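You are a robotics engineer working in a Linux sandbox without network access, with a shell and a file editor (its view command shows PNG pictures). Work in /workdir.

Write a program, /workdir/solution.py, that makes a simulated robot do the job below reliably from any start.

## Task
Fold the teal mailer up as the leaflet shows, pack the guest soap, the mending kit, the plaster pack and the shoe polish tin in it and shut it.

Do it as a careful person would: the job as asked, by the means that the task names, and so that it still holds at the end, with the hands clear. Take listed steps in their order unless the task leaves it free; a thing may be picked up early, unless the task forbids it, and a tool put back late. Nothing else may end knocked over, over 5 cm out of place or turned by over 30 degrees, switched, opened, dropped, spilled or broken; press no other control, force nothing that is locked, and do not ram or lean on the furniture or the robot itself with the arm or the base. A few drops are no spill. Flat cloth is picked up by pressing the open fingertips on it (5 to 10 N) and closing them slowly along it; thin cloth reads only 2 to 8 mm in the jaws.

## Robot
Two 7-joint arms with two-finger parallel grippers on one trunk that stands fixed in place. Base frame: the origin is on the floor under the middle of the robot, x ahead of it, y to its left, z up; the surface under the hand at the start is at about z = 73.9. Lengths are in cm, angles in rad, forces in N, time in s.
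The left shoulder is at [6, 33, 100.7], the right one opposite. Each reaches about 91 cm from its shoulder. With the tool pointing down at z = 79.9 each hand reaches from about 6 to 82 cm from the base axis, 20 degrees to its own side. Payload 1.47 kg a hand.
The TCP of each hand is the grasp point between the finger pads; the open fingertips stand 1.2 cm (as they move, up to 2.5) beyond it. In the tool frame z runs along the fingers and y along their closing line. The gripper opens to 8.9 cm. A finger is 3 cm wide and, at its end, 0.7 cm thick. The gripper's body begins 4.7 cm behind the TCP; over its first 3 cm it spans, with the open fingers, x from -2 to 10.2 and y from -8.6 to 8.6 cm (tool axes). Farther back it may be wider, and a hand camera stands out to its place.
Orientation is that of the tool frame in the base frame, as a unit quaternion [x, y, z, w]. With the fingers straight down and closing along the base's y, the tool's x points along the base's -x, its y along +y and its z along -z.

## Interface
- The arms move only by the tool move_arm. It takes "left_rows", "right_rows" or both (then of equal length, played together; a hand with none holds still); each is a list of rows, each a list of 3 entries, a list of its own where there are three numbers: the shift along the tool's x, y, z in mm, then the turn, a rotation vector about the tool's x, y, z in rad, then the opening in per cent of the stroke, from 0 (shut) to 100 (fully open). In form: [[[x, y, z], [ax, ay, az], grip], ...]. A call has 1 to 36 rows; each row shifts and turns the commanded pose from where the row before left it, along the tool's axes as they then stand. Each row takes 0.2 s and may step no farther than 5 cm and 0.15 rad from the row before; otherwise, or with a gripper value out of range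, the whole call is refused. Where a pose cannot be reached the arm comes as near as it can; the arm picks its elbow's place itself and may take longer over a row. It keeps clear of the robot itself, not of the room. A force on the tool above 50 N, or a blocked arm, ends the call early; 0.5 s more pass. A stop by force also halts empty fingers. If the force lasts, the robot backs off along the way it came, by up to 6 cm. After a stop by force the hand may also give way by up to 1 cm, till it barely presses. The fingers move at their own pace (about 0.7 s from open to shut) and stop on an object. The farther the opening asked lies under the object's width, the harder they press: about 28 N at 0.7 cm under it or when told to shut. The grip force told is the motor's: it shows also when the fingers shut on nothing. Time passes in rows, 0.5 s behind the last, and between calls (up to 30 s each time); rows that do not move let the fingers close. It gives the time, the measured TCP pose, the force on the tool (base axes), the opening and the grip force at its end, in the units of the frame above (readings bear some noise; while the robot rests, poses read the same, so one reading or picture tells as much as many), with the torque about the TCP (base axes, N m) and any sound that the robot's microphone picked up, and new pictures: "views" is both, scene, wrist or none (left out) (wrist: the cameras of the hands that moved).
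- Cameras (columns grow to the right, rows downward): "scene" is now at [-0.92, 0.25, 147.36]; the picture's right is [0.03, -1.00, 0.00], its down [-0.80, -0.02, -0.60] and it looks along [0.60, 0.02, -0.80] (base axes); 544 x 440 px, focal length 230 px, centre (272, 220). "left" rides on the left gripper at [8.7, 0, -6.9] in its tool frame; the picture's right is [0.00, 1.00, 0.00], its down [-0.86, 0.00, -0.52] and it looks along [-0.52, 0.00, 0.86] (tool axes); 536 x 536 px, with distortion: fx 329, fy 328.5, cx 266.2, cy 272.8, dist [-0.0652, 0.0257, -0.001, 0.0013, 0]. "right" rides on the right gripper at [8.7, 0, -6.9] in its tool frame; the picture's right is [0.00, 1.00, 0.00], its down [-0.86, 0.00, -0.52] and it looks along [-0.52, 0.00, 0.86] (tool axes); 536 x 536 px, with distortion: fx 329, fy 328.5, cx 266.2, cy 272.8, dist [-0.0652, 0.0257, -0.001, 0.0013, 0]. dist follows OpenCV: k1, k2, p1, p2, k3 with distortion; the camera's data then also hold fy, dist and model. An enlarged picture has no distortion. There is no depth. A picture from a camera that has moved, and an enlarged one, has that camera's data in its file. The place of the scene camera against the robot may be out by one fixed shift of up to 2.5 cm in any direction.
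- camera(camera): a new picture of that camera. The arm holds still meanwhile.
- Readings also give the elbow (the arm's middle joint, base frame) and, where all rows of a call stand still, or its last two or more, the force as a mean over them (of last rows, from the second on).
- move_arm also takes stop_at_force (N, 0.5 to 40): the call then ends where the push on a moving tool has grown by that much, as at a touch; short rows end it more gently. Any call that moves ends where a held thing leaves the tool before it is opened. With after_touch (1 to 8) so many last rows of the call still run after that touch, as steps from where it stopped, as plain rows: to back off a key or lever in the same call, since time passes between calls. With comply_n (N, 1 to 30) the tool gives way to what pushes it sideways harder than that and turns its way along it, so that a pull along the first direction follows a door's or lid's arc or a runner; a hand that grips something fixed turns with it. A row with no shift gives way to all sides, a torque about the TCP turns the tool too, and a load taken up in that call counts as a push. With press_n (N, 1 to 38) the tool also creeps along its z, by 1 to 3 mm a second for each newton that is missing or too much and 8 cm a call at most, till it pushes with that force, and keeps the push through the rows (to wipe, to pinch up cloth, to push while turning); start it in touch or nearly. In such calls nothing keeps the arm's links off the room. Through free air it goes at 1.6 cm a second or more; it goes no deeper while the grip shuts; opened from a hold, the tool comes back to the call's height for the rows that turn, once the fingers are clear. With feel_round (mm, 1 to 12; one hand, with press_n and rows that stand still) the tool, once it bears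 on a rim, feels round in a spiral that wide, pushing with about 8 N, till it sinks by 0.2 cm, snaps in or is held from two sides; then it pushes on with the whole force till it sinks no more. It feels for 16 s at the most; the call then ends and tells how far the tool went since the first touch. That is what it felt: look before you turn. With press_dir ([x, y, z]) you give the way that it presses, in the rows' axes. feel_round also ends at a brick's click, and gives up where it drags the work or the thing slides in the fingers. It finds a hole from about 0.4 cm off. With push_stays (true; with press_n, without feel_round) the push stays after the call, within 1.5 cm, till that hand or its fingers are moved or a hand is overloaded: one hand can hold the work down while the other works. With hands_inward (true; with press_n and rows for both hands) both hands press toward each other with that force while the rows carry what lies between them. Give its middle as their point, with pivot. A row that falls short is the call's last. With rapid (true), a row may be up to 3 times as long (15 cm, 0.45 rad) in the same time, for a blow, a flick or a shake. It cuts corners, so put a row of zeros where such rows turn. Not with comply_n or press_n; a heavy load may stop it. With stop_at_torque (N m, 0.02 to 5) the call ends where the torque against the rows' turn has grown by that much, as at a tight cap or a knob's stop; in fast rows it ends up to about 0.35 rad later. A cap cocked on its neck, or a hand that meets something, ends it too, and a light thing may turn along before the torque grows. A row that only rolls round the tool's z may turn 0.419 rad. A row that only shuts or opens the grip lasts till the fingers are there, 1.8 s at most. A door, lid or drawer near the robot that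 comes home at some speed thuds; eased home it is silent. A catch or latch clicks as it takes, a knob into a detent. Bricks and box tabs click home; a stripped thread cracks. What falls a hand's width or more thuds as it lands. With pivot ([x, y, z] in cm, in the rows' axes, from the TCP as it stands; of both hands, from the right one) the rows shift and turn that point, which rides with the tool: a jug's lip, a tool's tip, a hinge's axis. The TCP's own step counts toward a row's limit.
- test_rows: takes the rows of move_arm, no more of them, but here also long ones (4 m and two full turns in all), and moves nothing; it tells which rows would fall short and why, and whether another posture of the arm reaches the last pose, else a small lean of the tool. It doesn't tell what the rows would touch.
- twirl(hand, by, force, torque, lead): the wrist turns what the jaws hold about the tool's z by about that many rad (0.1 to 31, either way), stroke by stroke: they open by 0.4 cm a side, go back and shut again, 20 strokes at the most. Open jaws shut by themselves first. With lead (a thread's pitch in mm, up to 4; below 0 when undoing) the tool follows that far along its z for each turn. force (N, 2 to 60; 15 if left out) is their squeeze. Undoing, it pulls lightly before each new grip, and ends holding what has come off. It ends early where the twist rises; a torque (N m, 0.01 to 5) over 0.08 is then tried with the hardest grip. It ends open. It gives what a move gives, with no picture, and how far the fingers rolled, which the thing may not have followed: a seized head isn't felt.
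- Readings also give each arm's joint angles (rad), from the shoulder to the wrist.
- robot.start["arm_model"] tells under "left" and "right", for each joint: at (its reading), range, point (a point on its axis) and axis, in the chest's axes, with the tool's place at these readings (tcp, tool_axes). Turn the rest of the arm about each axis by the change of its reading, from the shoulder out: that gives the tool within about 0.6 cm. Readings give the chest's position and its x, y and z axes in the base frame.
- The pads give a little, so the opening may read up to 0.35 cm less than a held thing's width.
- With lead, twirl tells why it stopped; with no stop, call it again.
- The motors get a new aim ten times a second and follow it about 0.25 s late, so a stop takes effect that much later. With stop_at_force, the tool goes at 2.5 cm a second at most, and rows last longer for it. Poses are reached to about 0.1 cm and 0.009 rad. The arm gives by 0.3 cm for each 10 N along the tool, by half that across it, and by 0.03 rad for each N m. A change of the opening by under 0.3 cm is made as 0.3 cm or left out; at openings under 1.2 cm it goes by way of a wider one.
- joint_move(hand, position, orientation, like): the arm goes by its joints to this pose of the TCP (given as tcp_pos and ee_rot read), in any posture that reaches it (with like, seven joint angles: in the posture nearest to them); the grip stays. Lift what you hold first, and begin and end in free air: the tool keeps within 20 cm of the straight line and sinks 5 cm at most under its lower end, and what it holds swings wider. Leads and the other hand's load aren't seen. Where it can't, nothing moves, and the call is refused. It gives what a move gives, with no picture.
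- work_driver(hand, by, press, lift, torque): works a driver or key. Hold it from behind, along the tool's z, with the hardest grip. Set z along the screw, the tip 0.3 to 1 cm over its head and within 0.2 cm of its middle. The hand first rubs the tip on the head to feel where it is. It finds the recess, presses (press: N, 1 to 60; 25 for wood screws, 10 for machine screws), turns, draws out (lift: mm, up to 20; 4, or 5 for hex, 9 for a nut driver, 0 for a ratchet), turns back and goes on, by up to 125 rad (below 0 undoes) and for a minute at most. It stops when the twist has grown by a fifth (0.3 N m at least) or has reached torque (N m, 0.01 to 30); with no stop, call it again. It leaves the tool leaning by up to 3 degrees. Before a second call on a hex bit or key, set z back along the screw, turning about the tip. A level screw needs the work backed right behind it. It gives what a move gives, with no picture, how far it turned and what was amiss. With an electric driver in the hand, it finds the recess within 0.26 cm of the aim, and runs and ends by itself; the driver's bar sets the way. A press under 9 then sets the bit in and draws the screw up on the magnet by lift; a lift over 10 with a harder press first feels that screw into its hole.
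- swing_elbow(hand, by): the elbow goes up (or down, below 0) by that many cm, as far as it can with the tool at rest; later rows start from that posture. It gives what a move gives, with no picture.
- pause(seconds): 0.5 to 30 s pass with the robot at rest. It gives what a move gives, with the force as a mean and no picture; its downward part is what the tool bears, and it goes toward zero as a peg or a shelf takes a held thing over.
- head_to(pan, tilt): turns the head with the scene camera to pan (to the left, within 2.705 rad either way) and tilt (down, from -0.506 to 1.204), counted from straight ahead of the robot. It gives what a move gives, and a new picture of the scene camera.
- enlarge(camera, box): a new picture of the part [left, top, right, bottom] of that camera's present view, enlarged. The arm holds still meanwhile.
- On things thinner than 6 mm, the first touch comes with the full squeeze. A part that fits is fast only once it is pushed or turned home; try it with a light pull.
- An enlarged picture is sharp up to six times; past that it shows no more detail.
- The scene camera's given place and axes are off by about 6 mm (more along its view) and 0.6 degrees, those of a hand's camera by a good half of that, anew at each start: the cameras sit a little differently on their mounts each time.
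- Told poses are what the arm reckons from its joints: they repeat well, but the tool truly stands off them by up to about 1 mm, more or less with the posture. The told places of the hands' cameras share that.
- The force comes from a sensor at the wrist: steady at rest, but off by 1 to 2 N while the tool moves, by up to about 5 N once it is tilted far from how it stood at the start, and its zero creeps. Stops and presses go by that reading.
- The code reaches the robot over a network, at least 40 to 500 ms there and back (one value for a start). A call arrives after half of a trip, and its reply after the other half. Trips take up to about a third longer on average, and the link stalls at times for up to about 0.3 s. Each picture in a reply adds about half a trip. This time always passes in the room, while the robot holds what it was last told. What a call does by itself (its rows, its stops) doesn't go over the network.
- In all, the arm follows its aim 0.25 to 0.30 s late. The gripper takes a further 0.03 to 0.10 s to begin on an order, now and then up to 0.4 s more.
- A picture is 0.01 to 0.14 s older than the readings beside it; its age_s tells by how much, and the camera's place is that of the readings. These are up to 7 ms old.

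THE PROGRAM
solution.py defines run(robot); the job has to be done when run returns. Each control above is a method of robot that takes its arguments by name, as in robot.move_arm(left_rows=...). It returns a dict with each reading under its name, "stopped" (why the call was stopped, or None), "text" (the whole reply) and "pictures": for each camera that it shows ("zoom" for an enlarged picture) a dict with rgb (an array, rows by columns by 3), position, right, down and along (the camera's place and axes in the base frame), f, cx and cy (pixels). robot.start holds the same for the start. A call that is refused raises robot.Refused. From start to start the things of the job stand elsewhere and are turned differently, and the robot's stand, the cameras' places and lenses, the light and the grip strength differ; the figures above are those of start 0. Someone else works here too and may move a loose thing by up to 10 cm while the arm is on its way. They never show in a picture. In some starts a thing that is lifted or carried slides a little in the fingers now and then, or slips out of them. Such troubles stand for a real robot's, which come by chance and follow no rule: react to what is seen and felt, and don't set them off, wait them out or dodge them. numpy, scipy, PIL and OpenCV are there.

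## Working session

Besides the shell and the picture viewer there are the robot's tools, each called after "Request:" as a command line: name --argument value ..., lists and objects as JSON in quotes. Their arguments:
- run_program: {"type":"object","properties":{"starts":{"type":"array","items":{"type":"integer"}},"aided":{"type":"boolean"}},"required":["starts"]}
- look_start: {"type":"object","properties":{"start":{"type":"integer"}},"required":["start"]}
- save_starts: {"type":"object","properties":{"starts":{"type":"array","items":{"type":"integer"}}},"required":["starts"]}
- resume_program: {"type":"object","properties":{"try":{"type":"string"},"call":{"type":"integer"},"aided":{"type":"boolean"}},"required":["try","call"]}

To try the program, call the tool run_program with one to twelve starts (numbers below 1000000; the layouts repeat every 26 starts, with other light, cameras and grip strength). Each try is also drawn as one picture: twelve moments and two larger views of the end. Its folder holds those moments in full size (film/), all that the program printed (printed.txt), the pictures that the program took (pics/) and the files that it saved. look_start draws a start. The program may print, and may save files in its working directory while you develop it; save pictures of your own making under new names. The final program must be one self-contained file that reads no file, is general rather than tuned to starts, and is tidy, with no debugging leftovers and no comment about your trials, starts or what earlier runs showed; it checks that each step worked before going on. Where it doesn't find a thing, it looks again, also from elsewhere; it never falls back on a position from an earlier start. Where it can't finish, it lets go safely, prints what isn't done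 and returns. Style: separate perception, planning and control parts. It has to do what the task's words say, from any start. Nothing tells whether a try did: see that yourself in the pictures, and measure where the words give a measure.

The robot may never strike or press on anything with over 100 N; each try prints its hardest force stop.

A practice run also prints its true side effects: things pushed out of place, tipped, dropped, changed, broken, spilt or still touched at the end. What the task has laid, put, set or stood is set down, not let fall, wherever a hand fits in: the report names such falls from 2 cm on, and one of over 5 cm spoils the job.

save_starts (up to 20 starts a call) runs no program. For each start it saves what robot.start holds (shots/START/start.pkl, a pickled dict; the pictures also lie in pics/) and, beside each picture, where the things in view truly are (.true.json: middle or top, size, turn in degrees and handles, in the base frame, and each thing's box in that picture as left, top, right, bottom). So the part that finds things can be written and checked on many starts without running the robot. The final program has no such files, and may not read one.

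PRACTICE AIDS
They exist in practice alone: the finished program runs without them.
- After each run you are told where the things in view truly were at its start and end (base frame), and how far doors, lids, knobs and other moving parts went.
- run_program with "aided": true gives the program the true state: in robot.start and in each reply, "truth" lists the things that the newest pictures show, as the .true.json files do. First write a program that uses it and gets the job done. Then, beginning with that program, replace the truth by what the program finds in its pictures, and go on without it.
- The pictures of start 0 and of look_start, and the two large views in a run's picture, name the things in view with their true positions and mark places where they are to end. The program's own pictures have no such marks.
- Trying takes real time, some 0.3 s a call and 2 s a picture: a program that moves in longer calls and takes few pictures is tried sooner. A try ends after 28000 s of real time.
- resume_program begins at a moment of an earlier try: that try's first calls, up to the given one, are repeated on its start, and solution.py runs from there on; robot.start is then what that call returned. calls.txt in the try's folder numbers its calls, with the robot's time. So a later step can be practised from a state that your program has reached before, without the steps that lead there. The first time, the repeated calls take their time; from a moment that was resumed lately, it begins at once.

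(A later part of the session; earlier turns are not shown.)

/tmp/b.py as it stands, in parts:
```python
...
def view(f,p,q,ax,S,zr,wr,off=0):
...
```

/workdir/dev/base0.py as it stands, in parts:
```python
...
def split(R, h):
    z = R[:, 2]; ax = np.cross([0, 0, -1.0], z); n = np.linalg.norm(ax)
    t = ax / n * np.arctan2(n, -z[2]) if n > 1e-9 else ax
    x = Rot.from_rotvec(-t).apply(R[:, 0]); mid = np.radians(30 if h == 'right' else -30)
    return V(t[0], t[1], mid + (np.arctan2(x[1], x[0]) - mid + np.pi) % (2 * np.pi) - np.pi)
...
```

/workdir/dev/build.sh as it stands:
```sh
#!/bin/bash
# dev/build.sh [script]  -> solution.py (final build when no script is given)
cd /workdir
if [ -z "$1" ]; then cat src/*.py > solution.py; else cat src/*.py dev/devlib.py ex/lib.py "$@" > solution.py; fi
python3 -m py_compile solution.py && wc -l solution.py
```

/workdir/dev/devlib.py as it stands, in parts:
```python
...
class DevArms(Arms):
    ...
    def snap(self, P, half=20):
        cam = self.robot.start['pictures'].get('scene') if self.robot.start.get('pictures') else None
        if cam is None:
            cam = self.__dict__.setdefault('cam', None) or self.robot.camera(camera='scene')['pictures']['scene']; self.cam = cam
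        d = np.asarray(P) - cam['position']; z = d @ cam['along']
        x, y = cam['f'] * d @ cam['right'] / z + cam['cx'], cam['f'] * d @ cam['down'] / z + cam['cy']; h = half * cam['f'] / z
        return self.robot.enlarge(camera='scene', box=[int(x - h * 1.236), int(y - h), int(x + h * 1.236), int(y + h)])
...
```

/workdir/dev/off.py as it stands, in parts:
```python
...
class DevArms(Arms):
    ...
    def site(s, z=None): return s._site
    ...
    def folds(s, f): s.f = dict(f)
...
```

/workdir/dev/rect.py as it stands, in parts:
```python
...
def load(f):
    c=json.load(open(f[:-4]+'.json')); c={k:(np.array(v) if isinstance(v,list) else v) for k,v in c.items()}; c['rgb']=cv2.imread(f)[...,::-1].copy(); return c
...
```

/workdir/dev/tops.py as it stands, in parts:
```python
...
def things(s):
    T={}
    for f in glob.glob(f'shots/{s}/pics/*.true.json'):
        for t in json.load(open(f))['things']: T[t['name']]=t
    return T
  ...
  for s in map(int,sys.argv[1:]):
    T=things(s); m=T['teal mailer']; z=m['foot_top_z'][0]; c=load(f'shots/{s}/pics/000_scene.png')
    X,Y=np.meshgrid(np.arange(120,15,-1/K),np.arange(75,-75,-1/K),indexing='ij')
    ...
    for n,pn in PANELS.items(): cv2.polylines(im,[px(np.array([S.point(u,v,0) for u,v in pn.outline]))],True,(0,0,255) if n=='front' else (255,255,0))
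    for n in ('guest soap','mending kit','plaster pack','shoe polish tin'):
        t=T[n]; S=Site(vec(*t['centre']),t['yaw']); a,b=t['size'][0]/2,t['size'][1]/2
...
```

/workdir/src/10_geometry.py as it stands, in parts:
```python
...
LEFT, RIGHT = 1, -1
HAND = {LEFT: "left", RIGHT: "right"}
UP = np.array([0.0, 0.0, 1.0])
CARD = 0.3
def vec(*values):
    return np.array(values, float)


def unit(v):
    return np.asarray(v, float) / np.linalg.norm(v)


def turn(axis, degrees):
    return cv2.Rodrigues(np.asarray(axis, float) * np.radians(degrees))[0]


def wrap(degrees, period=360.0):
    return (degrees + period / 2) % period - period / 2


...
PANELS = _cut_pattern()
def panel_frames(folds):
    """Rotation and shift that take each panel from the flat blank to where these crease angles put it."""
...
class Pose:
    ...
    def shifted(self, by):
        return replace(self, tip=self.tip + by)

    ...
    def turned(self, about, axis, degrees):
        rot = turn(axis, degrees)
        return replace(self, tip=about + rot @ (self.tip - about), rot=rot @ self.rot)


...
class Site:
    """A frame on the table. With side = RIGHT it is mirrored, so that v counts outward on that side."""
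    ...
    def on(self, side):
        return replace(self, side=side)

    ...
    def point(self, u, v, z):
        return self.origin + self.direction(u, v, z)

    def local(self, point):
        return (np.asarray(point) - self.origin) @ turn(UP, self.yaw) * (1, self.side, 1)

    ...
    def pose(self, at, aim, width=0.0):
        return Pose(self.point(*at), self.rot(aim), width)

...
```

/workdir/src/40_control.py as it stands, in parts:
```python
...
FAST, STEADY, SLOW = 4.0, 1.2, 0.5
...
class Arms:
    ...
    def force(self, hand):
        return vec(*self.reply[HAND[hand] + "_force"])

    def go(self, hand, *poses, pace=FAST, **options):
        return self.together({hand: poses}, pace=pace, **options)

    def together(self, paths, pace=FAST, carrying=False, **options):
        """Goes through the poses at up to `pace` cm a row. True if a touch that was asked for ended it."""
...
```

View /tmp/m1.png

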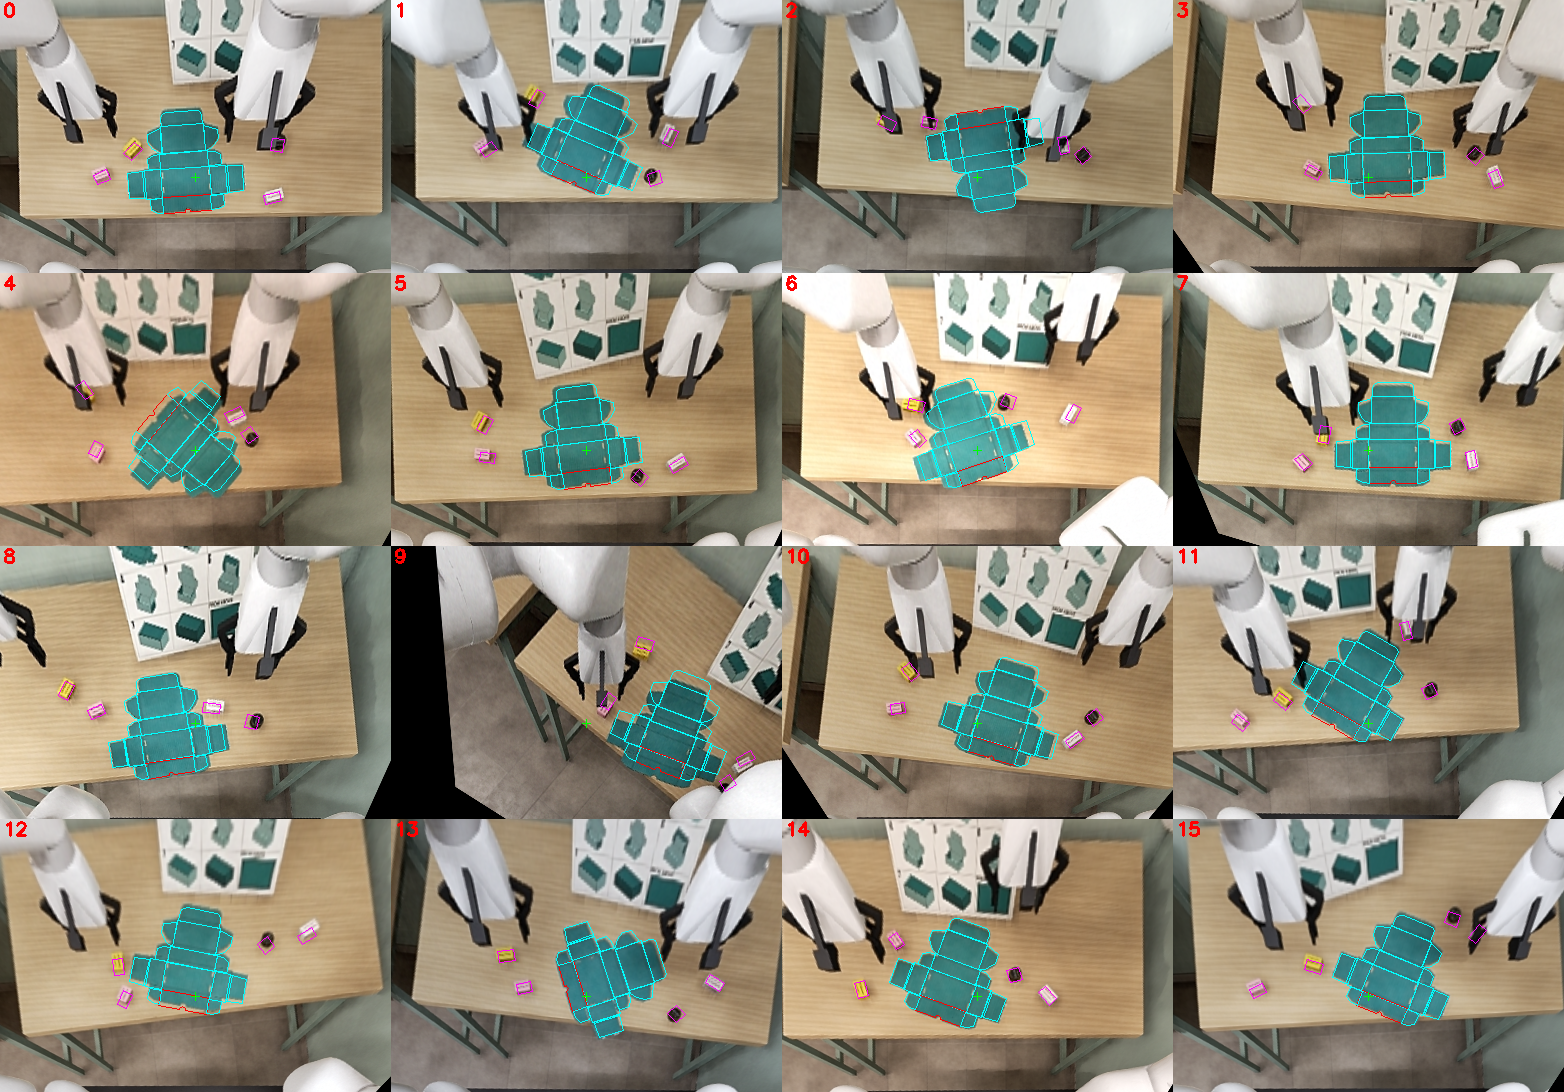

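View /tmp/m.png

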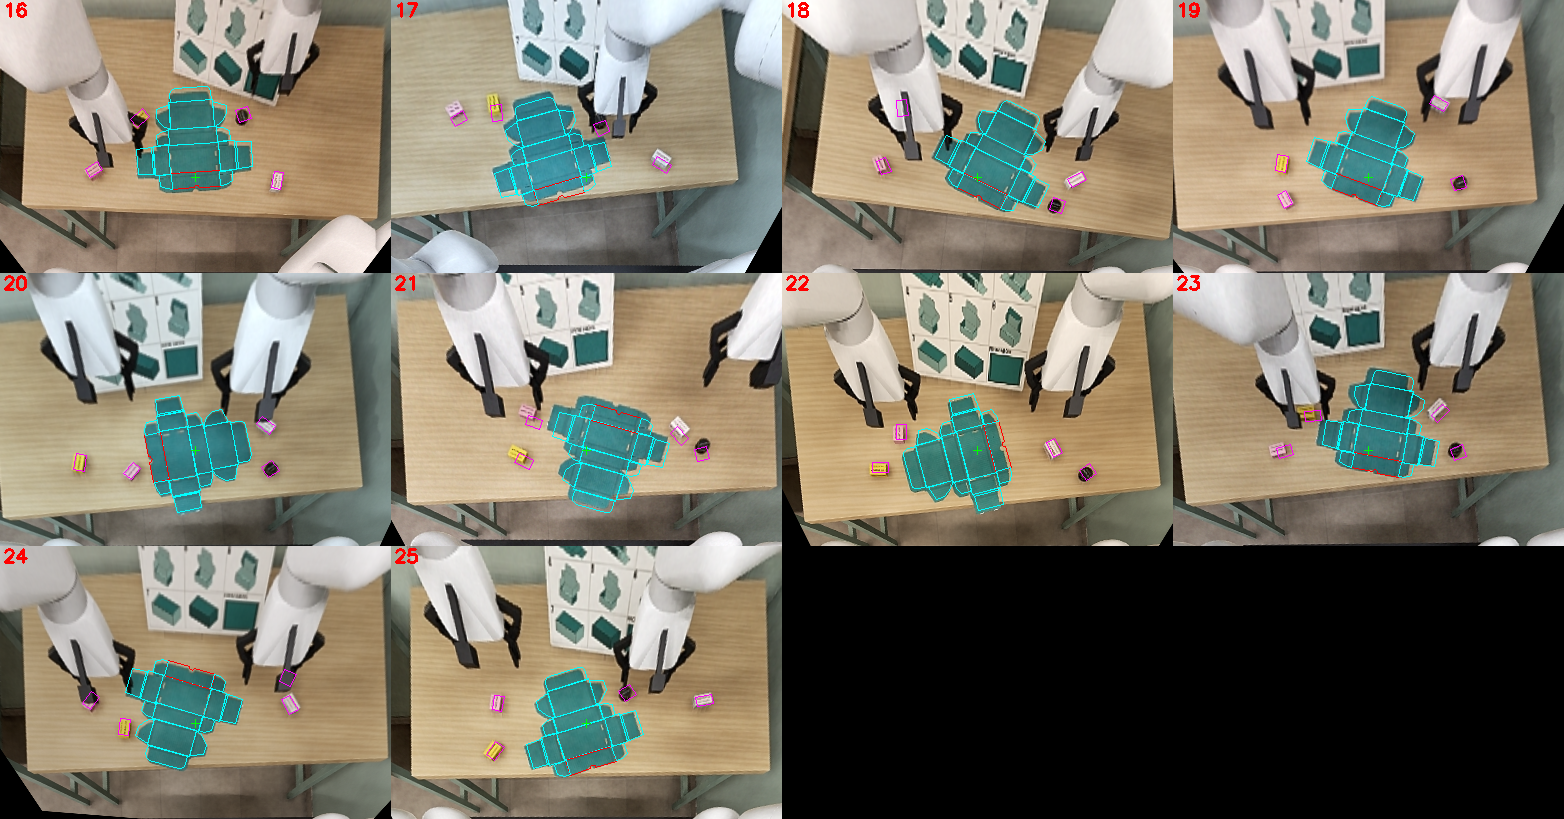

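Request:
save_starts --starts '[26,35,61,37,63,52]'

```text
shots/26: start.pkl, pics/000_scene.true.json, pics/000_right.true.json, pics/000_left.true.json
shots/35: start.pkl, pics/000_scene.true.json, pics/000_right.true.json, pics/000_left.true.json
shots/61: start.pkl, pics/000_scene.true.json, pics/000_right.true.json, pics/000_left.true.json
shots/37: start.pkl, pics/000_scene.true.json, pics/000_right.true.json, pics/000_left.true.json
shots/63: start.pkl, pics/000_scene.true.json, pics/000_right.true.json, pics/000_left.true.json
shots/52: start.pkl, pics/000_scene.true.json, pics/000_right.true.json, pics/000_left.true.json
```

```bash
cd /workdir && python3 - <<'EOF'
import json,glob,pickle
for s in (0,26,52,9,35,61,11,37,63):
    T={}
    for f in glob.glob(f'shots/{s}/pics/*.true.json'):
        for t in json.load(open(f))['things']: T[t['name']]=t
    st=pickle.load(open(f'shots/{s}/start.pkl','rb'))
    m=T['teal mailer']; print(s, m['centre'], round((m['yaw']+90+180)%360-180), *[f"{n[:4]}({T[n]['centre'][0]:.0f},{T[n]['centre'][1]:.0f},{T[n]['yaw']:.0f})" if n in T else n[:4]+'?' for n in ('guest soap','mending kit','plaster pack','shoe polish tin')], st['left_tcp_pos'], st['head pan, tilt'])
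print({k:(v if k!='rgb' else v.shape) for k,v in st['pictures']['left'].items()})
print({k:(v if k!='rgb' else v.shape) for k,v in st['pictures']['scene'].items()})
print(open('runs/025_start0/pics/113_zoom.json').read().replace('\n','').replace(' ',''))
print(open('runs/029_start0/pics/168_zoom.json').read().replace('\n','').replace(' ',''))
import cv2; print(cv2.imread('runs/029_start0/pics/168_zoom.png').shape, cv2.imread('runs/025_start0/pics/113_zoom.png').shape)
for s in range(26):
    st=pickle.load(open(f'shots/{s}/start.pkl','rb')); p=st['pictures']
    print(s, [round(x) for x in st['left_tcp_pos']], [round(x) for x in st['right_tcp_pos']], p['scene']['rgb'].shape[:2], round(p['scene']['f']), round(p['left']['f']), end=' | ')
EOF
python3 dev/tops.py 9 35 61 11 37 63 26 52
```

```text
0 [50.1, 3.7, 74.0] 4 gues(52,36,112) mend(62,24,136) plas(44,-30,-74) shoe(64,-32,-98) [46.57, 26.07, 98.82] [0.026, 0.925]
26 [50.1, 3.7, 74.4] 4 gues(52,36,112) mend(62,24,136) plas(44,-30,-74) shoe(64,-32,-98) [46.97, 25.36, 98.12] [0.04, 0.932]
52 [50.1, 3.7, 73.5] 4 gues(52,36,112) mend(62,24,136) plas(44,-30,-74) shoe(64,-32,-98) [43.03, 17.08, 105.04] [0.007, 0.93]
9 [44.7, -31.4, 74.6] -21 gues(60,-8,147) mend(83,-22,73) plas(38,-61,-61) shoe(29,-54,123) [45.84, -6.62, 98.34] [-0.564, 0.876]
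35 [53.8, 9.4, 74.2] 24 gues(48,37,-168) mend(74,42,118) plas(71,-16,-16) shoe(59,-18,169) [37.93, 26.54, 108.16] [0.143, 0.869]
61 [44.7, -31.4, 75.0] -21 gues(60,-8,147) mend(83,-22,73) plas(38,-61,-61) shoe(29,-54,123) [44.83, 42.9, 109.0] [-0.581, 0.986]
11 [60.4, 8.3, 73.4] -30 gues(52,49,-129) mend(60,33,52) plas(88,-14,-168) shoe(64,-23,-155) [41.05, 21.59, 104.02] [0.159, 0.836]
37 [60.4, 8.3, 75.1] -30 gues(52,49,-129) mend(60,33,52) plas(88,-14,-168) shoe(64,-23,-155) [40.34, 22.68, 107.48] [0.209, 0.824]
63 [60.4, 8.3, 74.7] -30 gues(52,49,-129) mend(60,33,52) plas(88,-14,-168) shoe(64,-23,-155) [42.75, 32.03, 103.34] [0.178, 0.812]
{'position': array([ 34.22,  31.91, 110.34]), 'right': array([0.0023, 1.    , 0.0031]), 'down': array([ 0.8565, -0.0035,  0.516 ]), 'along': array([ 0.516 ,  0.0015, -0.8566]), 'f': 329.0, 'cx': 266.2, 'cy': 272.8, 'fy': 328.5, 'dist': array([-0.0652,  0.0257, -0.001 ,  0.0013,  0.    ]), 'model': 'radial', 'age_s': 0.024, 'rgb': (536, 536, 3)}
{'position': array([ -0.23,   1.8 , 148.46]), 'right': array([ 0.1775, -0.9841,  0.    ]), 'down': array([-0.7136, -0.1287, -0.6886]), 'along': array([ 0.6777,  0.1222, -0.7251]), 'f': 218.6, 'cx': 272.0, 'cy': 220.0, 'age_s': 0.041, 'rgb': (440, 544, 3)}
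{"position":[50.86,-12.01,87.83],"right":[-0.9987,0.0062,-0.0512],"down":[-0.036,0.6273,0.7779],"along":[0.0369,0.7787,-0.6263],"f":504.8,"cx":266.1,"cy":436.3,"age_s":0.046}
{"position":[-0.92,0.25,147.36],"right":[0.0267,-0.9996,0.0],"down":[-0.7979,-0.0213,-0.6024],"along":[0.6022,0.0161,-0.7982],"f":1361.3,"cx":248.3,"cy":243.7,"age_s":0.035}
(440, 544, 3) (536, 536, 3)
0 [47, 26, 99] [37, -12, 108] (440, 544) 230 329 | 1 [45, 18, 99] [41, -21, 105] (440, 544) 205 329 | 2 [44, 15, 105] [43, -17, 100] (440, 544) 213 329 | 3 [44, 13, 104] [45, -29, 98] (440, 544) 224 329 | 4 [48, 24, 102] [45, -10, 104] (440, 544) 209 329 | 5 [47, 26, 99] [49, -22, 99] (440, 544) 251 329 | 6 [47, 17, 98] [61, -26, 98] (440, 544) 237 329 | 7 [39, 7, 106] [50, -36, 98] (440, 544) 234 329 | 8 [44, 40, 106] [45, -11, 103] (440, 544) 236 329 | 9 [46, -7, 98] [40, -50, 105] (440, 544) 231 329 | 10 [46, 8, 105] [52, -34, 101] (440, 544) 272 329 | 11 [41, 22, 104] [56, -9, 100] (440, 544) 217 329 | 12 [47, 25, 102] [35, -61, 104] (440, 544) 203 329 | 13 [43, 17, 107] [40, -24, 106] (440, 544) 204 329 | 14 [38, 27, 108] [53, -8, 105] (440, 544) 215 329 | 15 [43, 18, 106] [45, -29, 101] (440, 544) 246 329 | 16 [42, 19, 101] [62, -21, 97] (440, 544) 260 329 | 17 [29, 65, 108] [46, -6, 100] (440, 544) 230 329 | 18 [38, 10, 107] [45, -25, 98] (440, 544) 203 329 | 19 [42, 19, 107] [43, -16, 107] (440, 544) 276 329 | 20 [42, 20, 107] [38, -10, 108] (440, 544) 233 329 | 21 [37, 13, 107] [43, -32, 107] (440, 544) 239 329 | 22 [42, 19, 103] [42, -19, 105] (440, 544) 282 329 | 23 [44, 14, 99] [46, -19, 105] (440, 544) 210 329 | 24 [42, 20, 104] [43, -17, 105] (440, 544) 262 329 | 25 [42, 19, 108] [44, -16, 101] (440, 544) 230 329 | 
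```

View /tmp/m.png

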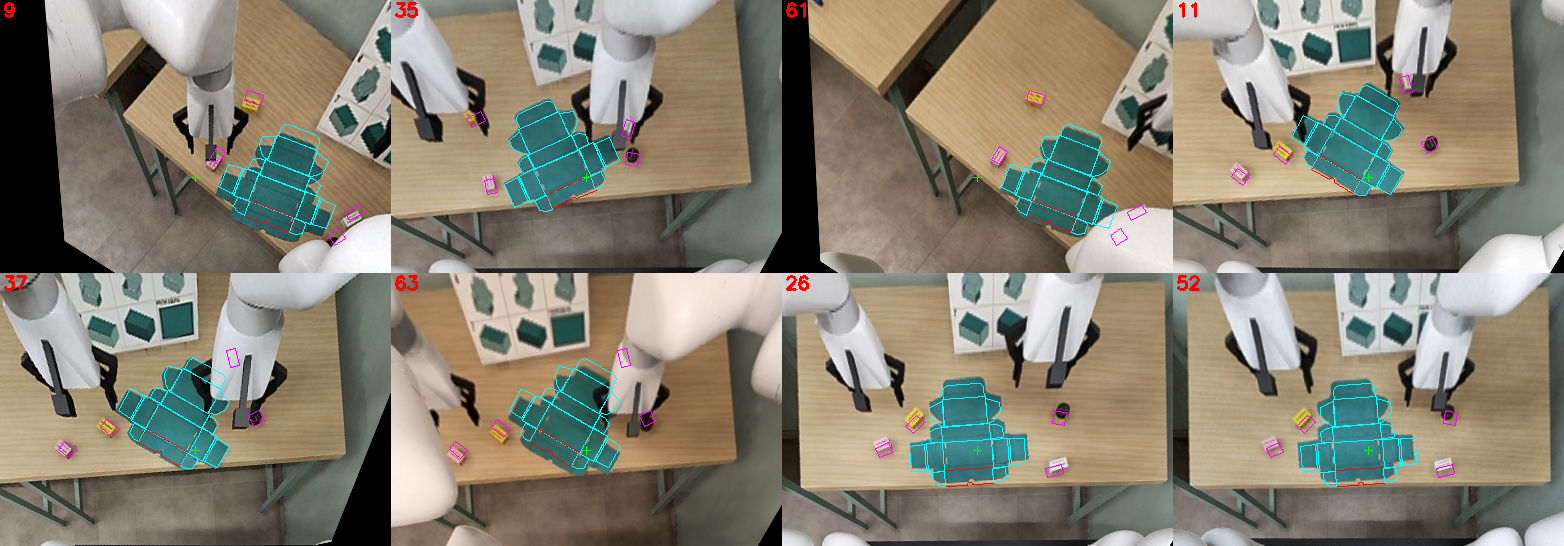

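```bash
cd /workdir
cat > ex/e7.py <<'EOF'
def run(robot):
    A = DevArms(robot); site = A.site(); z = site.origin[2]
    A.together({h: [Site(vec(52, 0, z), 0).on(h).pose((-4, 30, 25), (0, 0, -60), 8.8)] for h in HAND})
    print(robot.test_rows(right_rows=[[[0, 900, 0], [0, 0, 0], 50]]))
    def stroke(h, spot, heading, shift, ang, depth, w=8.5, pace=1.0):
        s = A.site(z); c = s.point(6, 0, 0); h0 = wrap(s.yaw + heading + ang / 2 + 30 * h, 180) - 30 * h - ang / 2
        p = s.pose((*spot, CARD - depth), (0, 0, h0 - s.yaw), w)
        A.go(h, p.shifted(UP * 4), p.shifted(UP)); A.go(h, p, p, p, pace=SLOW); F = A.force(h)
        A.go(h, *[p.turned(c, UP, ang * k).shifted(vec(*shift, 0) * k) for k in np.linspace(0, 1, 9)[1:]], pace=pace); F2 = A.force(h)
        A.go(h, A.pose[h].shifted(UP * 4)); e = A.site(z)
        print(spot, shift, ang, 'F', F.round(), F2.round(), '-> moved', (e.point(6, 0, 0) - c)[:2], 'turned', wrap(e.yaw - s.yaw), 'slip', e.local(A.pose[h].tip)[:2] - spot)
    stroke(RIGHT, (0, 0), 0, (0, -10), 0, .5)
    stroke(RIGHT, (0, 0), 0, (3, 0), -20, .5)
    stroke(RIGHT, (0, 12.6), 90, (0, 0), -40, .5, 6.5)
    stroke(RIGHT, (0, 19.2), 90, (0, 0), -30, .3, 6)
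    stroke(RIGHT, (-8.2, 0), 0, (0, 0), -40, 1.0, 8.5)
    stroke(RIGHT, (0, -12.6), 90, (0, 0), -40, .5, 6.5, 2.0)
EOF
dev/build.sh ex/e7.py
```

```text
484 solution.py
```

Request:
run_program --starts '[24]' --aided true

```text
start 24: the program ran to its end; ended at 62 s after 29 calls; force stops 0; side effects: none; picture: runs/031_start24/film.png
truly, at the start (base frame, cm): teal mailer middle [62.5, 4.5, 74.3], turned 74.0 degrees; guest soap middle [60.7, 40.1, 75.0], turned -38.0 degrees; teal mailer inside top [62.1, 4.6, 74.4], turned 74.0 degrees; mending kit middle [50.5, 27.3, 75.0], turned -7.0 degrees; plaster pack middle [59.2, -36.3, 75.0], turned 29.0 degrees; shoe polish tin middle [69.4, -35.5, 75.0], turned 156.0 degrees; teal mailer right lid wing middle [49.2, 19.3, 74.3], turned to 0.0 degrees (shut 90.0, open 0.0); teal mailer tuck flap middle [38.7, 11.1, 74.3], turned to -0.0 degrees (shut 90.0, open 0.0); teal mailer lid middle [46.4, 8.9, 74.3], turned to -0.0 degrees (shut 90.0, open 0.0); teal mailer left inner wall middle [57.3, -14.2, 74.3], turned to 0.0 degrees (shut 90.0, open 0.0); teal mailer left back ear middle [51.4, -4.5, 74.3], turned to 0.0 degrees (shut 90.0, open 0.0); teal mailer right back ear middle [57.6, 17.9, 74.3], turned to 0.0 degrees (shut 90.0, open 0.0); teal mailer left lid wing middle [43.5, -1.3, 74.3], turned to 0.0 degrees (shut 90.0, open 0.0); teal mailer left wall top middle [58.2, -11.0, 74.3], turned to 0.0 degrees (shut 90.0, open 0.0); teal mailer back wall middle [54.3, 6.7, 74.3], turned to -0.0 degrees (shut 90.0, open 0.0); teal mailer left outer wall middle [59.1, -7.7, 74.3], turned to -0.0 degrees (shut 90.0, open 0.0)
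truly, at the end (base frame, cm): teal mailer middle [51.5, -6.6, 74.3], turned -6.0 degrees; guest soap middle [60.7, 40.1, 75.0], turned -38.0 degrees; teal mailer inside top [51.5, -6.2, 74.4], turned -6.0 degrees; mending kit middle [50.5, 27.3, 75.0], turned -7.0 degrees; shoe polish tin middle [69.4, -35.5, 75.0], turned 156.0 degrees; teal mailer right outer wall middle [64.1, -7.9, 74.3], turned to 0.0 degrees (shut 90.0, open 0.0); teal mailer right front ear middle [62.1, -16.1, 74.3], turned to 0.0 degrees (shut 90.0, open 0.0); teal mailer right wall top middle [67.4, -8.3, 74.3], turned to 0.1 degrees (shut 90.0, open 0.0); teal mailer right inner wall middle [70.7, -8.7, 74.3], turned to 0.0 degrees (shut 90.0, open 0.0); teal mailer front wall middle [50.6, -14.9, 74.3], turned to 0.0 degrees (shut 90.0, open 0.0); teal mailer right back ear middle [63.9, 0.4, 74.3], turned to 0.0 degrees (shut 90.0, open 0.0); teal mailer back wall middle [52.4, 1.9, 74.3], turned to -0.0 degrees (shut 90.0, open 0.0); teal mailer right lid wing middle [63.9, 9.0, 74.3], turned to 0.0 degrees (shut 90.0, open 0.0); teal mailer left front ear middle [39.0, -13.6, 74.3], turned to 0.1 degrees (shut 90.0, open 0.0); teal mailer lid middle [53.3, 10.1, 74.3], turned to 0.0 degrees (shut 90.0, open 0.0); teal mailer left outer wall middle [38.9, -5.2, 74.3], turned to -0.0 degrees (shut 90.0, open 0.0)
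truly, parts that move: teal mailer right lid wing turns from 90 (shut) to 0 (open) degrees: 0 at the start, 0 to 0 on the way, 0 at the end; teal mailer tuck flap turns from 90 (shut) to 0 (open) degrees: -0 at the start, -0 to -0 on the way, 0 at the end; teal mailer lid turns from 90 (shut) to 0 (open) degrees: -0 at the start, -0 to -0 on the way, 0 at the end; teal mailer left inner wall turns from 90 (shut) to 0 (open) degrees: 0 at the start, 0 to 0.1 on the way, 0 at the end; teal mailer left back ear turns from 90 (shut) to 0 (open) degrees: 0 at the start, 0 to 0 on the way, 0 at the end; teal mailer right back ear turns from 90 (shut) to 0 (open) degrees: 0 at the start, 0 to 0 on the way, 0 at the end; teal mailer left lid wing turns from 90 (shut) to 0 (open) degrees: 0 at the start, 0 to 0 on the way, 0 at the end; teal mailer left wall top turns from 90 (shut) to 0 (open) degrees: 0 at the start, -0.1 to 0.1 on the way, -0 at the end
 74.3]], 'moves': 'turns', 'axis': [0.96, -0.27, 0.0], 'pivot': [48.8, 17.0, 74.3], 'now': 0.0, 'shut_open': [90.0, 0.0]}, {'name': 'teal mailer right back ear', 'centre': [57.6, 17.9, 74.3], 'handles': [[58.5, 19.5, 74.3]], 'moves': 'turns', 'axis': [0.96, -0.27, 0.0], 'pivot': [56.8, 15.7, 74.3], 'now': 0.0, 'shut_open': [90.0, 0.0]}, {'name': 'teal mailer left inner wall', 'centre': [57.3, -14.2, 74.3], 'handles': [[56.7, -16.3, 74.3]], 'moves': 'turns', 'axis': [-0.96, 0.27, 0.0], 'pivot': [58.1, -11.3, 74.3], 'now': 0.0, 'shut_open': [90.0, 0.0]}, {'name': 'teal mailer right inner wall', 'centre': [67.7, 23.1, 74.3], 'handles': [[68.3, 25.3, 74.3]], 'moves': 'turns', 'axis': [0.96, -0.27, 0.0], 'pivot': [66.9, 20.2, 74.3], 'now': 0.0, 'shut_open': [90.0, 0.0]}, {'name': 'teal mailer tuck flap', 'centre': [38.7, 11.1, 74.3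], 'handles': [[36.9, 11.6, 74.3]], 'moves': 'turns', 'axis': [0.27, 0.96, 0.0], 'pivot': [41.3, 10.3, 74.3], 'now': -0.0, 'shut_open': [90.0, 0.0]}, {'name': 'teal mailer lid', 'centre': [46.4, 8.9, 74.3], 'moves': 'turns', 'axis': [0.27, 0.96, 0.0], 'pivot': [51.4, 7.5, 74.3], 'now': -0.0, 'shut_open': [90.0, 0.0]}, {'name': 'teal mailer right wall top', 'centre': [66.8, 19.9, 74.3], 'moves': 'turns', 'axis': [0.96, -0.27, 0.0], 'pivot': [66.7, 19.6, 74.3], 'now': 0.0, 'shut_open': [90.0, 0.0]}, {'name': 'teal mailer left wall top', 'centre': [58.2, -11.0, 74.3], 'moves': 'turns', 'axis': [-0.96, 0.27, 0.0], 'pivot': [58.3, -10.6, 74.3], 'now': 0.0, 'shut_open': [90.0, 0.0]}, {'name': 'teal mailer right outer wall', 'centre': [65.9, 16.7, 74.3], 'moves': 'turns', 'axis': [0.96, -0.27, 0.0], 'pivot': [65.1, 13.7, 74.3], 'now': -0.0, 'shut_open': [90.0, 0.0]}, {'name': 'teal mailer back wall', 'centre': [54.3, 6.7, 74.3], 'moves': 'turns', 'axis': [0.27, 0.96, 0.0], 'pivot': [57.3, 5.9, 74.3], 'now': -0.0, 'shut_open': [90.0, 0.0]}], 'pictures': {}}
(0, 0) (0, -10) 0 F [-1. -1.  6.] [-0.  2.  6.] -> moved [ 0.4 -6.9] turned -2.0 slip [-0.6  2.9]
(0, 0) (3, 0) -20 F [-3. -1.  7.] [-1.  2.  5.] -> moved [ 1.2 -0.2] turned -4.0 slip [-1.3  0.8]
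(0, 12.6) (0, 0) -40 F [-3. -2. 11.] [ 4. -1.  9.] -> moved [-1.5  0.4] turned -26.0 slip [1.9 0.3]
(0, 19.2) (0, 0) -30 F [-1. -0.  5.] [ 1. -2.  5.] -> moved [-1.4  1.3] turned -15.0 slip [3.4 0.2]
(-8.2, 0) (0, 0) -40 F [-5. -2. 13.] [ 4.  0. 10.] -> moved [-2.5 -0.4] turned -17.0 slip [1.1 3. ]
(0, -12.6) (0, 0) -40 F [-1. -0.  7.] [2. 1. 6.] -> moved [-0.8 -0.9] turned -16.0 slip [-3.6  2.8]
```

```bash
cd /workdir
grep -o "'text': '[^']*'" runs/031_start24/printed.txt | cut -c1-600; grep -o '"text": "[^"]*"\|'"'text': \"[^\"]*\"" runs/031_start24/printed.txt | tail -c 500
cat > src/20_perception.py <<'EOF'


# ======================================================================================================
# Perception: what the pictures show
# ======================================================================================================


@dataclass(frozen=True)
class View:
    """A picture without distortion and its camera, whose axes are the rows right, down and along."""
    camera: str
    rgb: np.ndarray
    position: np.ndarray
    axes: np.ndarray
    focal: np.ndarray
    centre: np.ndarray

    @staticmethod
    def of(camera, picture):
        focal, centre = vec(picture["f"], picture.get("fy", picture["f"])), vec(picture["cx"], picture["cy"]) - 0.5
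        rgb = np.ascontiguousarray(picture["rgb"], np.uint8)
        if picture.get("dist") is not None:
            matrix = np.array([[focal[0], 0, centre[0]], [0, focal[1], centre[1]], [0, 0, 1]])
            rgb = cv2.undistort(rgb, matrix, vec(*picture["dist"]))
        axes = np.array([picture[name] for name in ("right", "down", "along")], float)
        return View(camera, rgb, vec(*picture["position"]), axes, focal, centre)

    def corrected(self, error):
        """With the camera shifted and turned (cm and degrees, in its own axes) to where it truly sits."""
        return replace(self, position=self.position + error[:3] @ self.axes, axes=turn(error[3:], -1.0) @ self.axes)

    def project(self, points):
        seen = (np.asarray(points) - self.position) @ self.axes.T
        return seen[..., :2] / np.maximum(seen[..., 2:], 0.5) * self.focal + self.centre

    def scale(self, point):
        """Pixels to the cm at this point."""
        return self.focal[0] / max((point - self.position) @ self.axes[2], 5.0)

    def sample(self, image, points):
        pixels = self.project(points)
        return ndimage.map_coordinates(image, [pixels[..., 1], pixels[..., 0]], order=1, mode="nearest")


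@dataclass(frozen=True)
class Plan:
    """A square grid on a level plane; rows run along x and columns along y."""
    middle: np.ndarray
    half: float
    cell: float

    def points(self):
        ticks = np.arange(-self.half, self.half + 1e-6, self.cell)
        return self.middle + np.stack(np.broadcast_arrays(ticks[:, None], ticks[None, :], 0.0), axis=-1)

    def picture(self, view):
        pixels = view.project(self.points()).astype(np.float32)
        smooth = cv2.GaussianBlur(view.rgb, (0, 0), max(0.5, 0.4 * self.cell * view.scale(self.middle)))
        return cv2.remap(smooth, pixels, None, cv2.INTER_LINEAR)

    def cover(self, polygons):
        size = int(round(2 * self.half / self.cell)) + 1
        return fill((size, size), [(np.asarray(p) - self.middle + self.half)[:, 1::-1] / self.cell for p in polygons])


def fill(shape, polygons):
    mask = np.zeros(shape[:2], np.uint8)
    for polygon in polygons:
        cv2.fillPoly(mask, [np.round(polygon * 16).astype(np.int32)], 1, shift=4)
    return mask > 0


def depth_in(mask):
    return cv2.distanceTransform(mask.astype(np.uint8), cv2.DIST_L2, cv2.DIST_MASK_PRECISE)


def rim_distance(mask):
    """Pixels from the mask's rim, below zero inside it."""
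    return cv2.GaussianBlur(np.where(mask, 0.5 - depth_in(mask), np.minimum(depth_in(~mask), 999) - 0.5), (0, 0), 0.8)


def without_gaps(mask, radius):
    return depth_in(depth_in(~mask) <= radius) > radius


def teal_in(rgb):
    red, green, blue = np.moveaxis(cv2.GaussianBlur(rgb.astype(np.float32), (0, 0), 0.7), -1, 0)
    return (np.minimum(green, blue) - red) / (np.minimum(green, blue) + red + 24) > 0.13


@dataclass(frozen=True)
class Mailer:
    """Where the mailer lies and how far each crease is folded."""
    site: Site
    folds: dict

    def refolded(self, changes):
        return replace(self, folds={**self.folds, **changes})

    def frames(self):
        yaw = turn(UP, self.site.yaw)
        return {name: (yaw @ rot, self.site.origin + yaw @ shift)
                for name, (rot, shift) in panel_frames(self.folds).items()}

    def faces(self, eye):
        """The outline of each panel on the side that is turned to the eye."""
        return [np.insert(PANELS[name].outline, 2, CARD * ((eye - shift) @ rot[:, 2] > 0), axis=1) @ rot.T + shift
                for name, (rot, shift) in self.frames().items()]

    def silhouette(self, view):
        return fill(view.rgb.shape, [view.project(face) for face in self.faces(view.position)])


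def along(outline, step=0.4):
    """Points that follow a closed outline, and its outward normal at each."""
    corners = np.array(outline, float)
    sense = np.sign(cv2.contourArea(corners.astype(np.float32), oriented=True))
    points, normals = [], []
    for start, end in zip(corners, np.roll(corners, -1, axis=0)):
        count = int(np.linalg.norm(end - start) / step) + 1
        points += [start + (end - start) * (index + 0.5) / count for index in range(count)]
        normals += [unit((end - start)[::-1] * (1, -1)) * sense] * count
    return np.array(points), np.array(normals)


RIMS = {name: along(panel.outline) for name, panel in PANELS.items()}


class Outline:
    """Compares the rim of the teal in one view with that of a supposed mailer."""

    def __init__(self, view, mailer):
        self.scale = view.scale(mailer.site.origin)
        self.teal = without_gaps(teal_in(view.rgb), 0.3 * self.scale)
        self.distance = rim_distance(self.teal) / self.scale
        self.rim = {}

    def trace(self, view, mailer):
        """Picks the points of the panels that lie on the silhouette's rim."""
        depth = depth_in(without_gaps(mailer.silhouette(view), 0.4 * self.scale))
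        size = vec(*view.rgb.shape[1::-1])
        for name, (rot, shift) in mailer.frames().items():
            points = np.insert(RIMS[name][0], 2, CARD * ((view.position - shift) @ rot[:, 2] > 0), axis=1)
            placed = points @ rot.T + shift
            in_picture = np.all(np.abs(view.project(placed) - size / 2) < size / 2 - 6, axis=1)
            self.rim[name] = points[in_picture & (view.sample(depth, placed) < 1.9)]

    def gaps(self, view, mailer):
        points = [self.rim[name] @ rot.T + shift for name, (rot, shift) in mailer.frames().items()]
        return view.sample(self.distance, np.vstack(points))

    def match(self, view, mailer):
        """The share of the supposed rim that the picture bears out."""
        self.trace(view, mailer)
        gaps = np.abs(self.gaps(view, mailer))
        return np.sum(gaps < 0.15 + 1.5 / self.scale) / max(len(gaps), 1)


def spot_mailer(view, folds, level):
    """A first idea of where the mailer is, from trying its shape at every place and turn."""
    plan = Plan(vec(55, 0, level), 80, 1.0)
    teal = teal_in(plan.picture(view)).astype(np.float32)
    best = (-np.inf, None)
    for yaw in range(-180, 180, 6):
        faces = Mailer(Site(plan.middle, yaw), folds).faces(view.position)
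        rays = [face - view.position for face in faces]
        shadow = replace(plan, half=45).cover([view.position + ray * (level - view.position[2]) / ray[:, 2:]
                                               for ray in rays])
        pattern = (2.0 * shadow - (depth_in(~shadow) < 4)).astype(np.float32)
        score = cv2.filter2D(teal, -1, pattern, borderType=cv2.BORDER_CONSTANT) - 0.4 * shadow.sum()
        if score.max() > best[0]:
            best = score.max(), Site(plan.points()[np.unravel_index(score.argmax(), score.shape)], yaw)
    return Mailer(best[1], folds)


def fit_mailer(view, guess, creases=()):
    """Fits place, turn and the named creases to the picture; also gives how well it then matches."""
    outline = Outline(view, guess)

    def build(values):
        site = Site(guess.site.origin + vec(*values[:2], 0), guess.site.yaw + values[2] * 4)
        return Mailer(site, {**guess.folds, **{name: guess.folds.get(name, 0) + change * 8
                                               for name, change in zip(creases, values[3:])}})

    values = np.zeros(3 + len(creases))
    for slack in (1.5, 0.5, 0.2, 0.1):
        outline.trace(view, build(values))
        values = settle(lambda x: np.r_[outline.gaps(view, build(x)), 0.05 * x[3:]], values, slack)
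    return build(values), outline.match(view, build(values))


def settle(misfits, start, slack):
    """Least squares in which misfits well over the slack count for little."""
    return least_squares(lambda x: misfits(x + start), np.zeros(len(start)), loss="cauchy", f_scale=slack,
                         ftol=1e-4, xtol=1e-4, max_nfev=30).x + start
EOF
cat > dev/tp.py <<'EOF'
import sys,glob,json,pickle,time
for f in sorted(glob.glob('/workdir/src/[123]*.py')): exec(open(f).read())
np.set_printoptions(precision=2, suppress=True, linewidth=200)
def things(s):
    T={}
    for f in glob.glob(f'/workdir/shots/{s}/pics/*.true.json'):
        for t in json.load(open(f))['things']: T[t['name']]=t
    return T
def start_view(s,cam='scene'): return View.of(cam,pickle.load(open(f'/workdir/shots/{s}/start.pkl','rb'))['pictures'][cam])
def file_view(f,cam=None):
    c=json.load(open(f[:-4]+'.json')); c['rgb']=cv2.imread(f)[...,::-1]; n=f.split('_')[-1][:-4]
    return View.of(cam or ('scene' if n=='zoom' else n),c)
STARTS=sorted(int(d.split('/')[-1]) for d in glob.glob('/workdir/shots/*'))
def sheet(tiles,cols,out='/tmp/m.png'):
    tiles=list(tiles); H=max(t.shape[0] for t in tiles); W=max(t.shape[1] for t in tiles)
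    tiles=[cv2.copyMakeBorder(np.ascontiguousarray(t),0,H-t.shape[0],0,W-t.shape[1],0) for t in tiles]
    while len(tiles)%cols: tiles.append(tiles[0]*0)
    cv2.imwrite(out,np.vstack([np.hstack(tiles[i:i+cols]) for i in range(0,len(tiles),cols)])[...,::-1])
EOF
python3 - <<'EOF'
exec(open('/workdir/dev/tp.py').read())
for s in STARTS:
    v=start_view(s); m=things(s)['teal mailer']; t=time.time()
    g=spot_mailer(v,{},74); t1=time.time(); f,q=fit_mailer(v,g)
    print(s,(g.site.origin-m['centre'])[:2],round(wrap(g.site.yaw-m['yaw']-90)),(f.site.origin-m['centre'])[:2],round(wrap(f.site.yaw-m['yaw']-90),1),round(q,2),round(t1-t,2),round(time.time()-t1,2),end=' | ' if s%2==0 else '\n')
EOF
```

```text
'text': 'right hand would fall short: row 1 (row 1: the arm is stretched; short by 61.4 cm and 0.0 rad; no clear posture reaches the last pose from here)'
0 [-0.1 -0.7] 2 [ 0.22 -0.34] 0.3 1.0 0.12 0.05 | 1 [0.2 1.4] -1 [0.09 1.58] 0.5 1.0 0.11 0.05
2 [-0.5  0.9] 3 [-0.63 -0.2 ] -1.3 0.86 0.12 0.06 | 3 [0.1 0.3] 4 [ 1.17 -0.  ] -0.2 0.71 0.11 0.05
4 [-5.  -2.1] -2 [-2.83 -0.76] 0.1 0.52 0.11 0.05 | 5 [-0.5  1.2] -1 [0.81 1.21] -0.3 0.96 0.11 0.05
6 [-1.9  1.3] 0 [-0.5  1.4] -0.5 0.68 0.11 0.05 | 7 [-2.7 -0.4] 0 [-1.51  0.02] 0.2 0.78 0.12 0.05
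8 [-0.3 -1.9] 3 [-0.48 -1.2 ] 0.2 1.0 0.12 0.04 | 9 [-3.7  1.4] -3 [-3.01  1.26] 0.2 0.9 0.11 0.04
10 [-1.5  0.6] -1 [-0.02  1.18] -0.1 0.96 0.11 0.04 | 11 [-1.4 -1.3] 0 [-0.08 -1.06] -1.2 0.86 0.11 0.05
12 [ 0.9 -1.8] 5 [ 1.47 -0.37] -0.3 0.89 0.11 0.05 | 13 [-2.5 -0.2] 0 [-0.99  0.09] -1.0 0.79 0.11 0.04
14 [-0.3 -0.4] -4 [-0.09 -0.5 ] -0.3 0.87 0.11 0.05 | 15 [-0.6 -0.6] -2 [-0.09 -0.59] -0.1 0.96 0.11 0.04
16 [-3.4 -0.3] 2 [-1.42 -0.23] 0.5 0.53 0.11 0.05 | 17 [1.2 0.2] 2 [1.47 0.39] 0.2 1.0 0.11 0.04
18 [-2.2  0.6] 2 [-0.75  1.28] -0.9 0.71 0.11 0.05 | 19 [-2.2 -0.6] 2 [-1.07 -0.51] -0.0 0.52 0.11 0.05
20 [-1.7 -0.5] 1 [-0.78 -0.42] 0.5 1.0 0.11 0.05 | 21 [2.1 1.3] -2 [2.41 1.2 ] -0.2 0.91 0.11 0.05
22 [-2.4  0.5] -3 [-1.42  0.25] -0.4 0.65 0.12 0.05 | 23 [-0.7  1.7] -1 [-0.35  1.56] 0.7 1.0 0.11 0.04
24 [-1.5  0.5] 4 [-0.85 -0.19] 1.0 0.86 0.11 0.05 | 25 [-1.7  0.3] 1 [-0.18  0.64] 0.3 0.75 0.12 0.05
26 [ 0.9 -0.7] 2 [ 1.47 -0.76] 0.3 1.0 0.11 0.04 | 35 [ 0.2 -0.4] 0 [0.68 0.11] 1.1 0.94 0.12 0.04
37 [-0.4  0.7] 0 [-0.05  0.57] 0.4 0.88 0.11 0.04
52 [-0.1  0.3] 2 [1.15 0.7 ] 0.4 0.81 0.11 0.05 | 61 [-1.7  0.4] -3 [-0.96 -0.11] 1.7 0.87 0.12 0.05
63 [-4.4 -0.3] 0 [-2.66 -0.79] 0.7 0.54 0.11 0.06
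```

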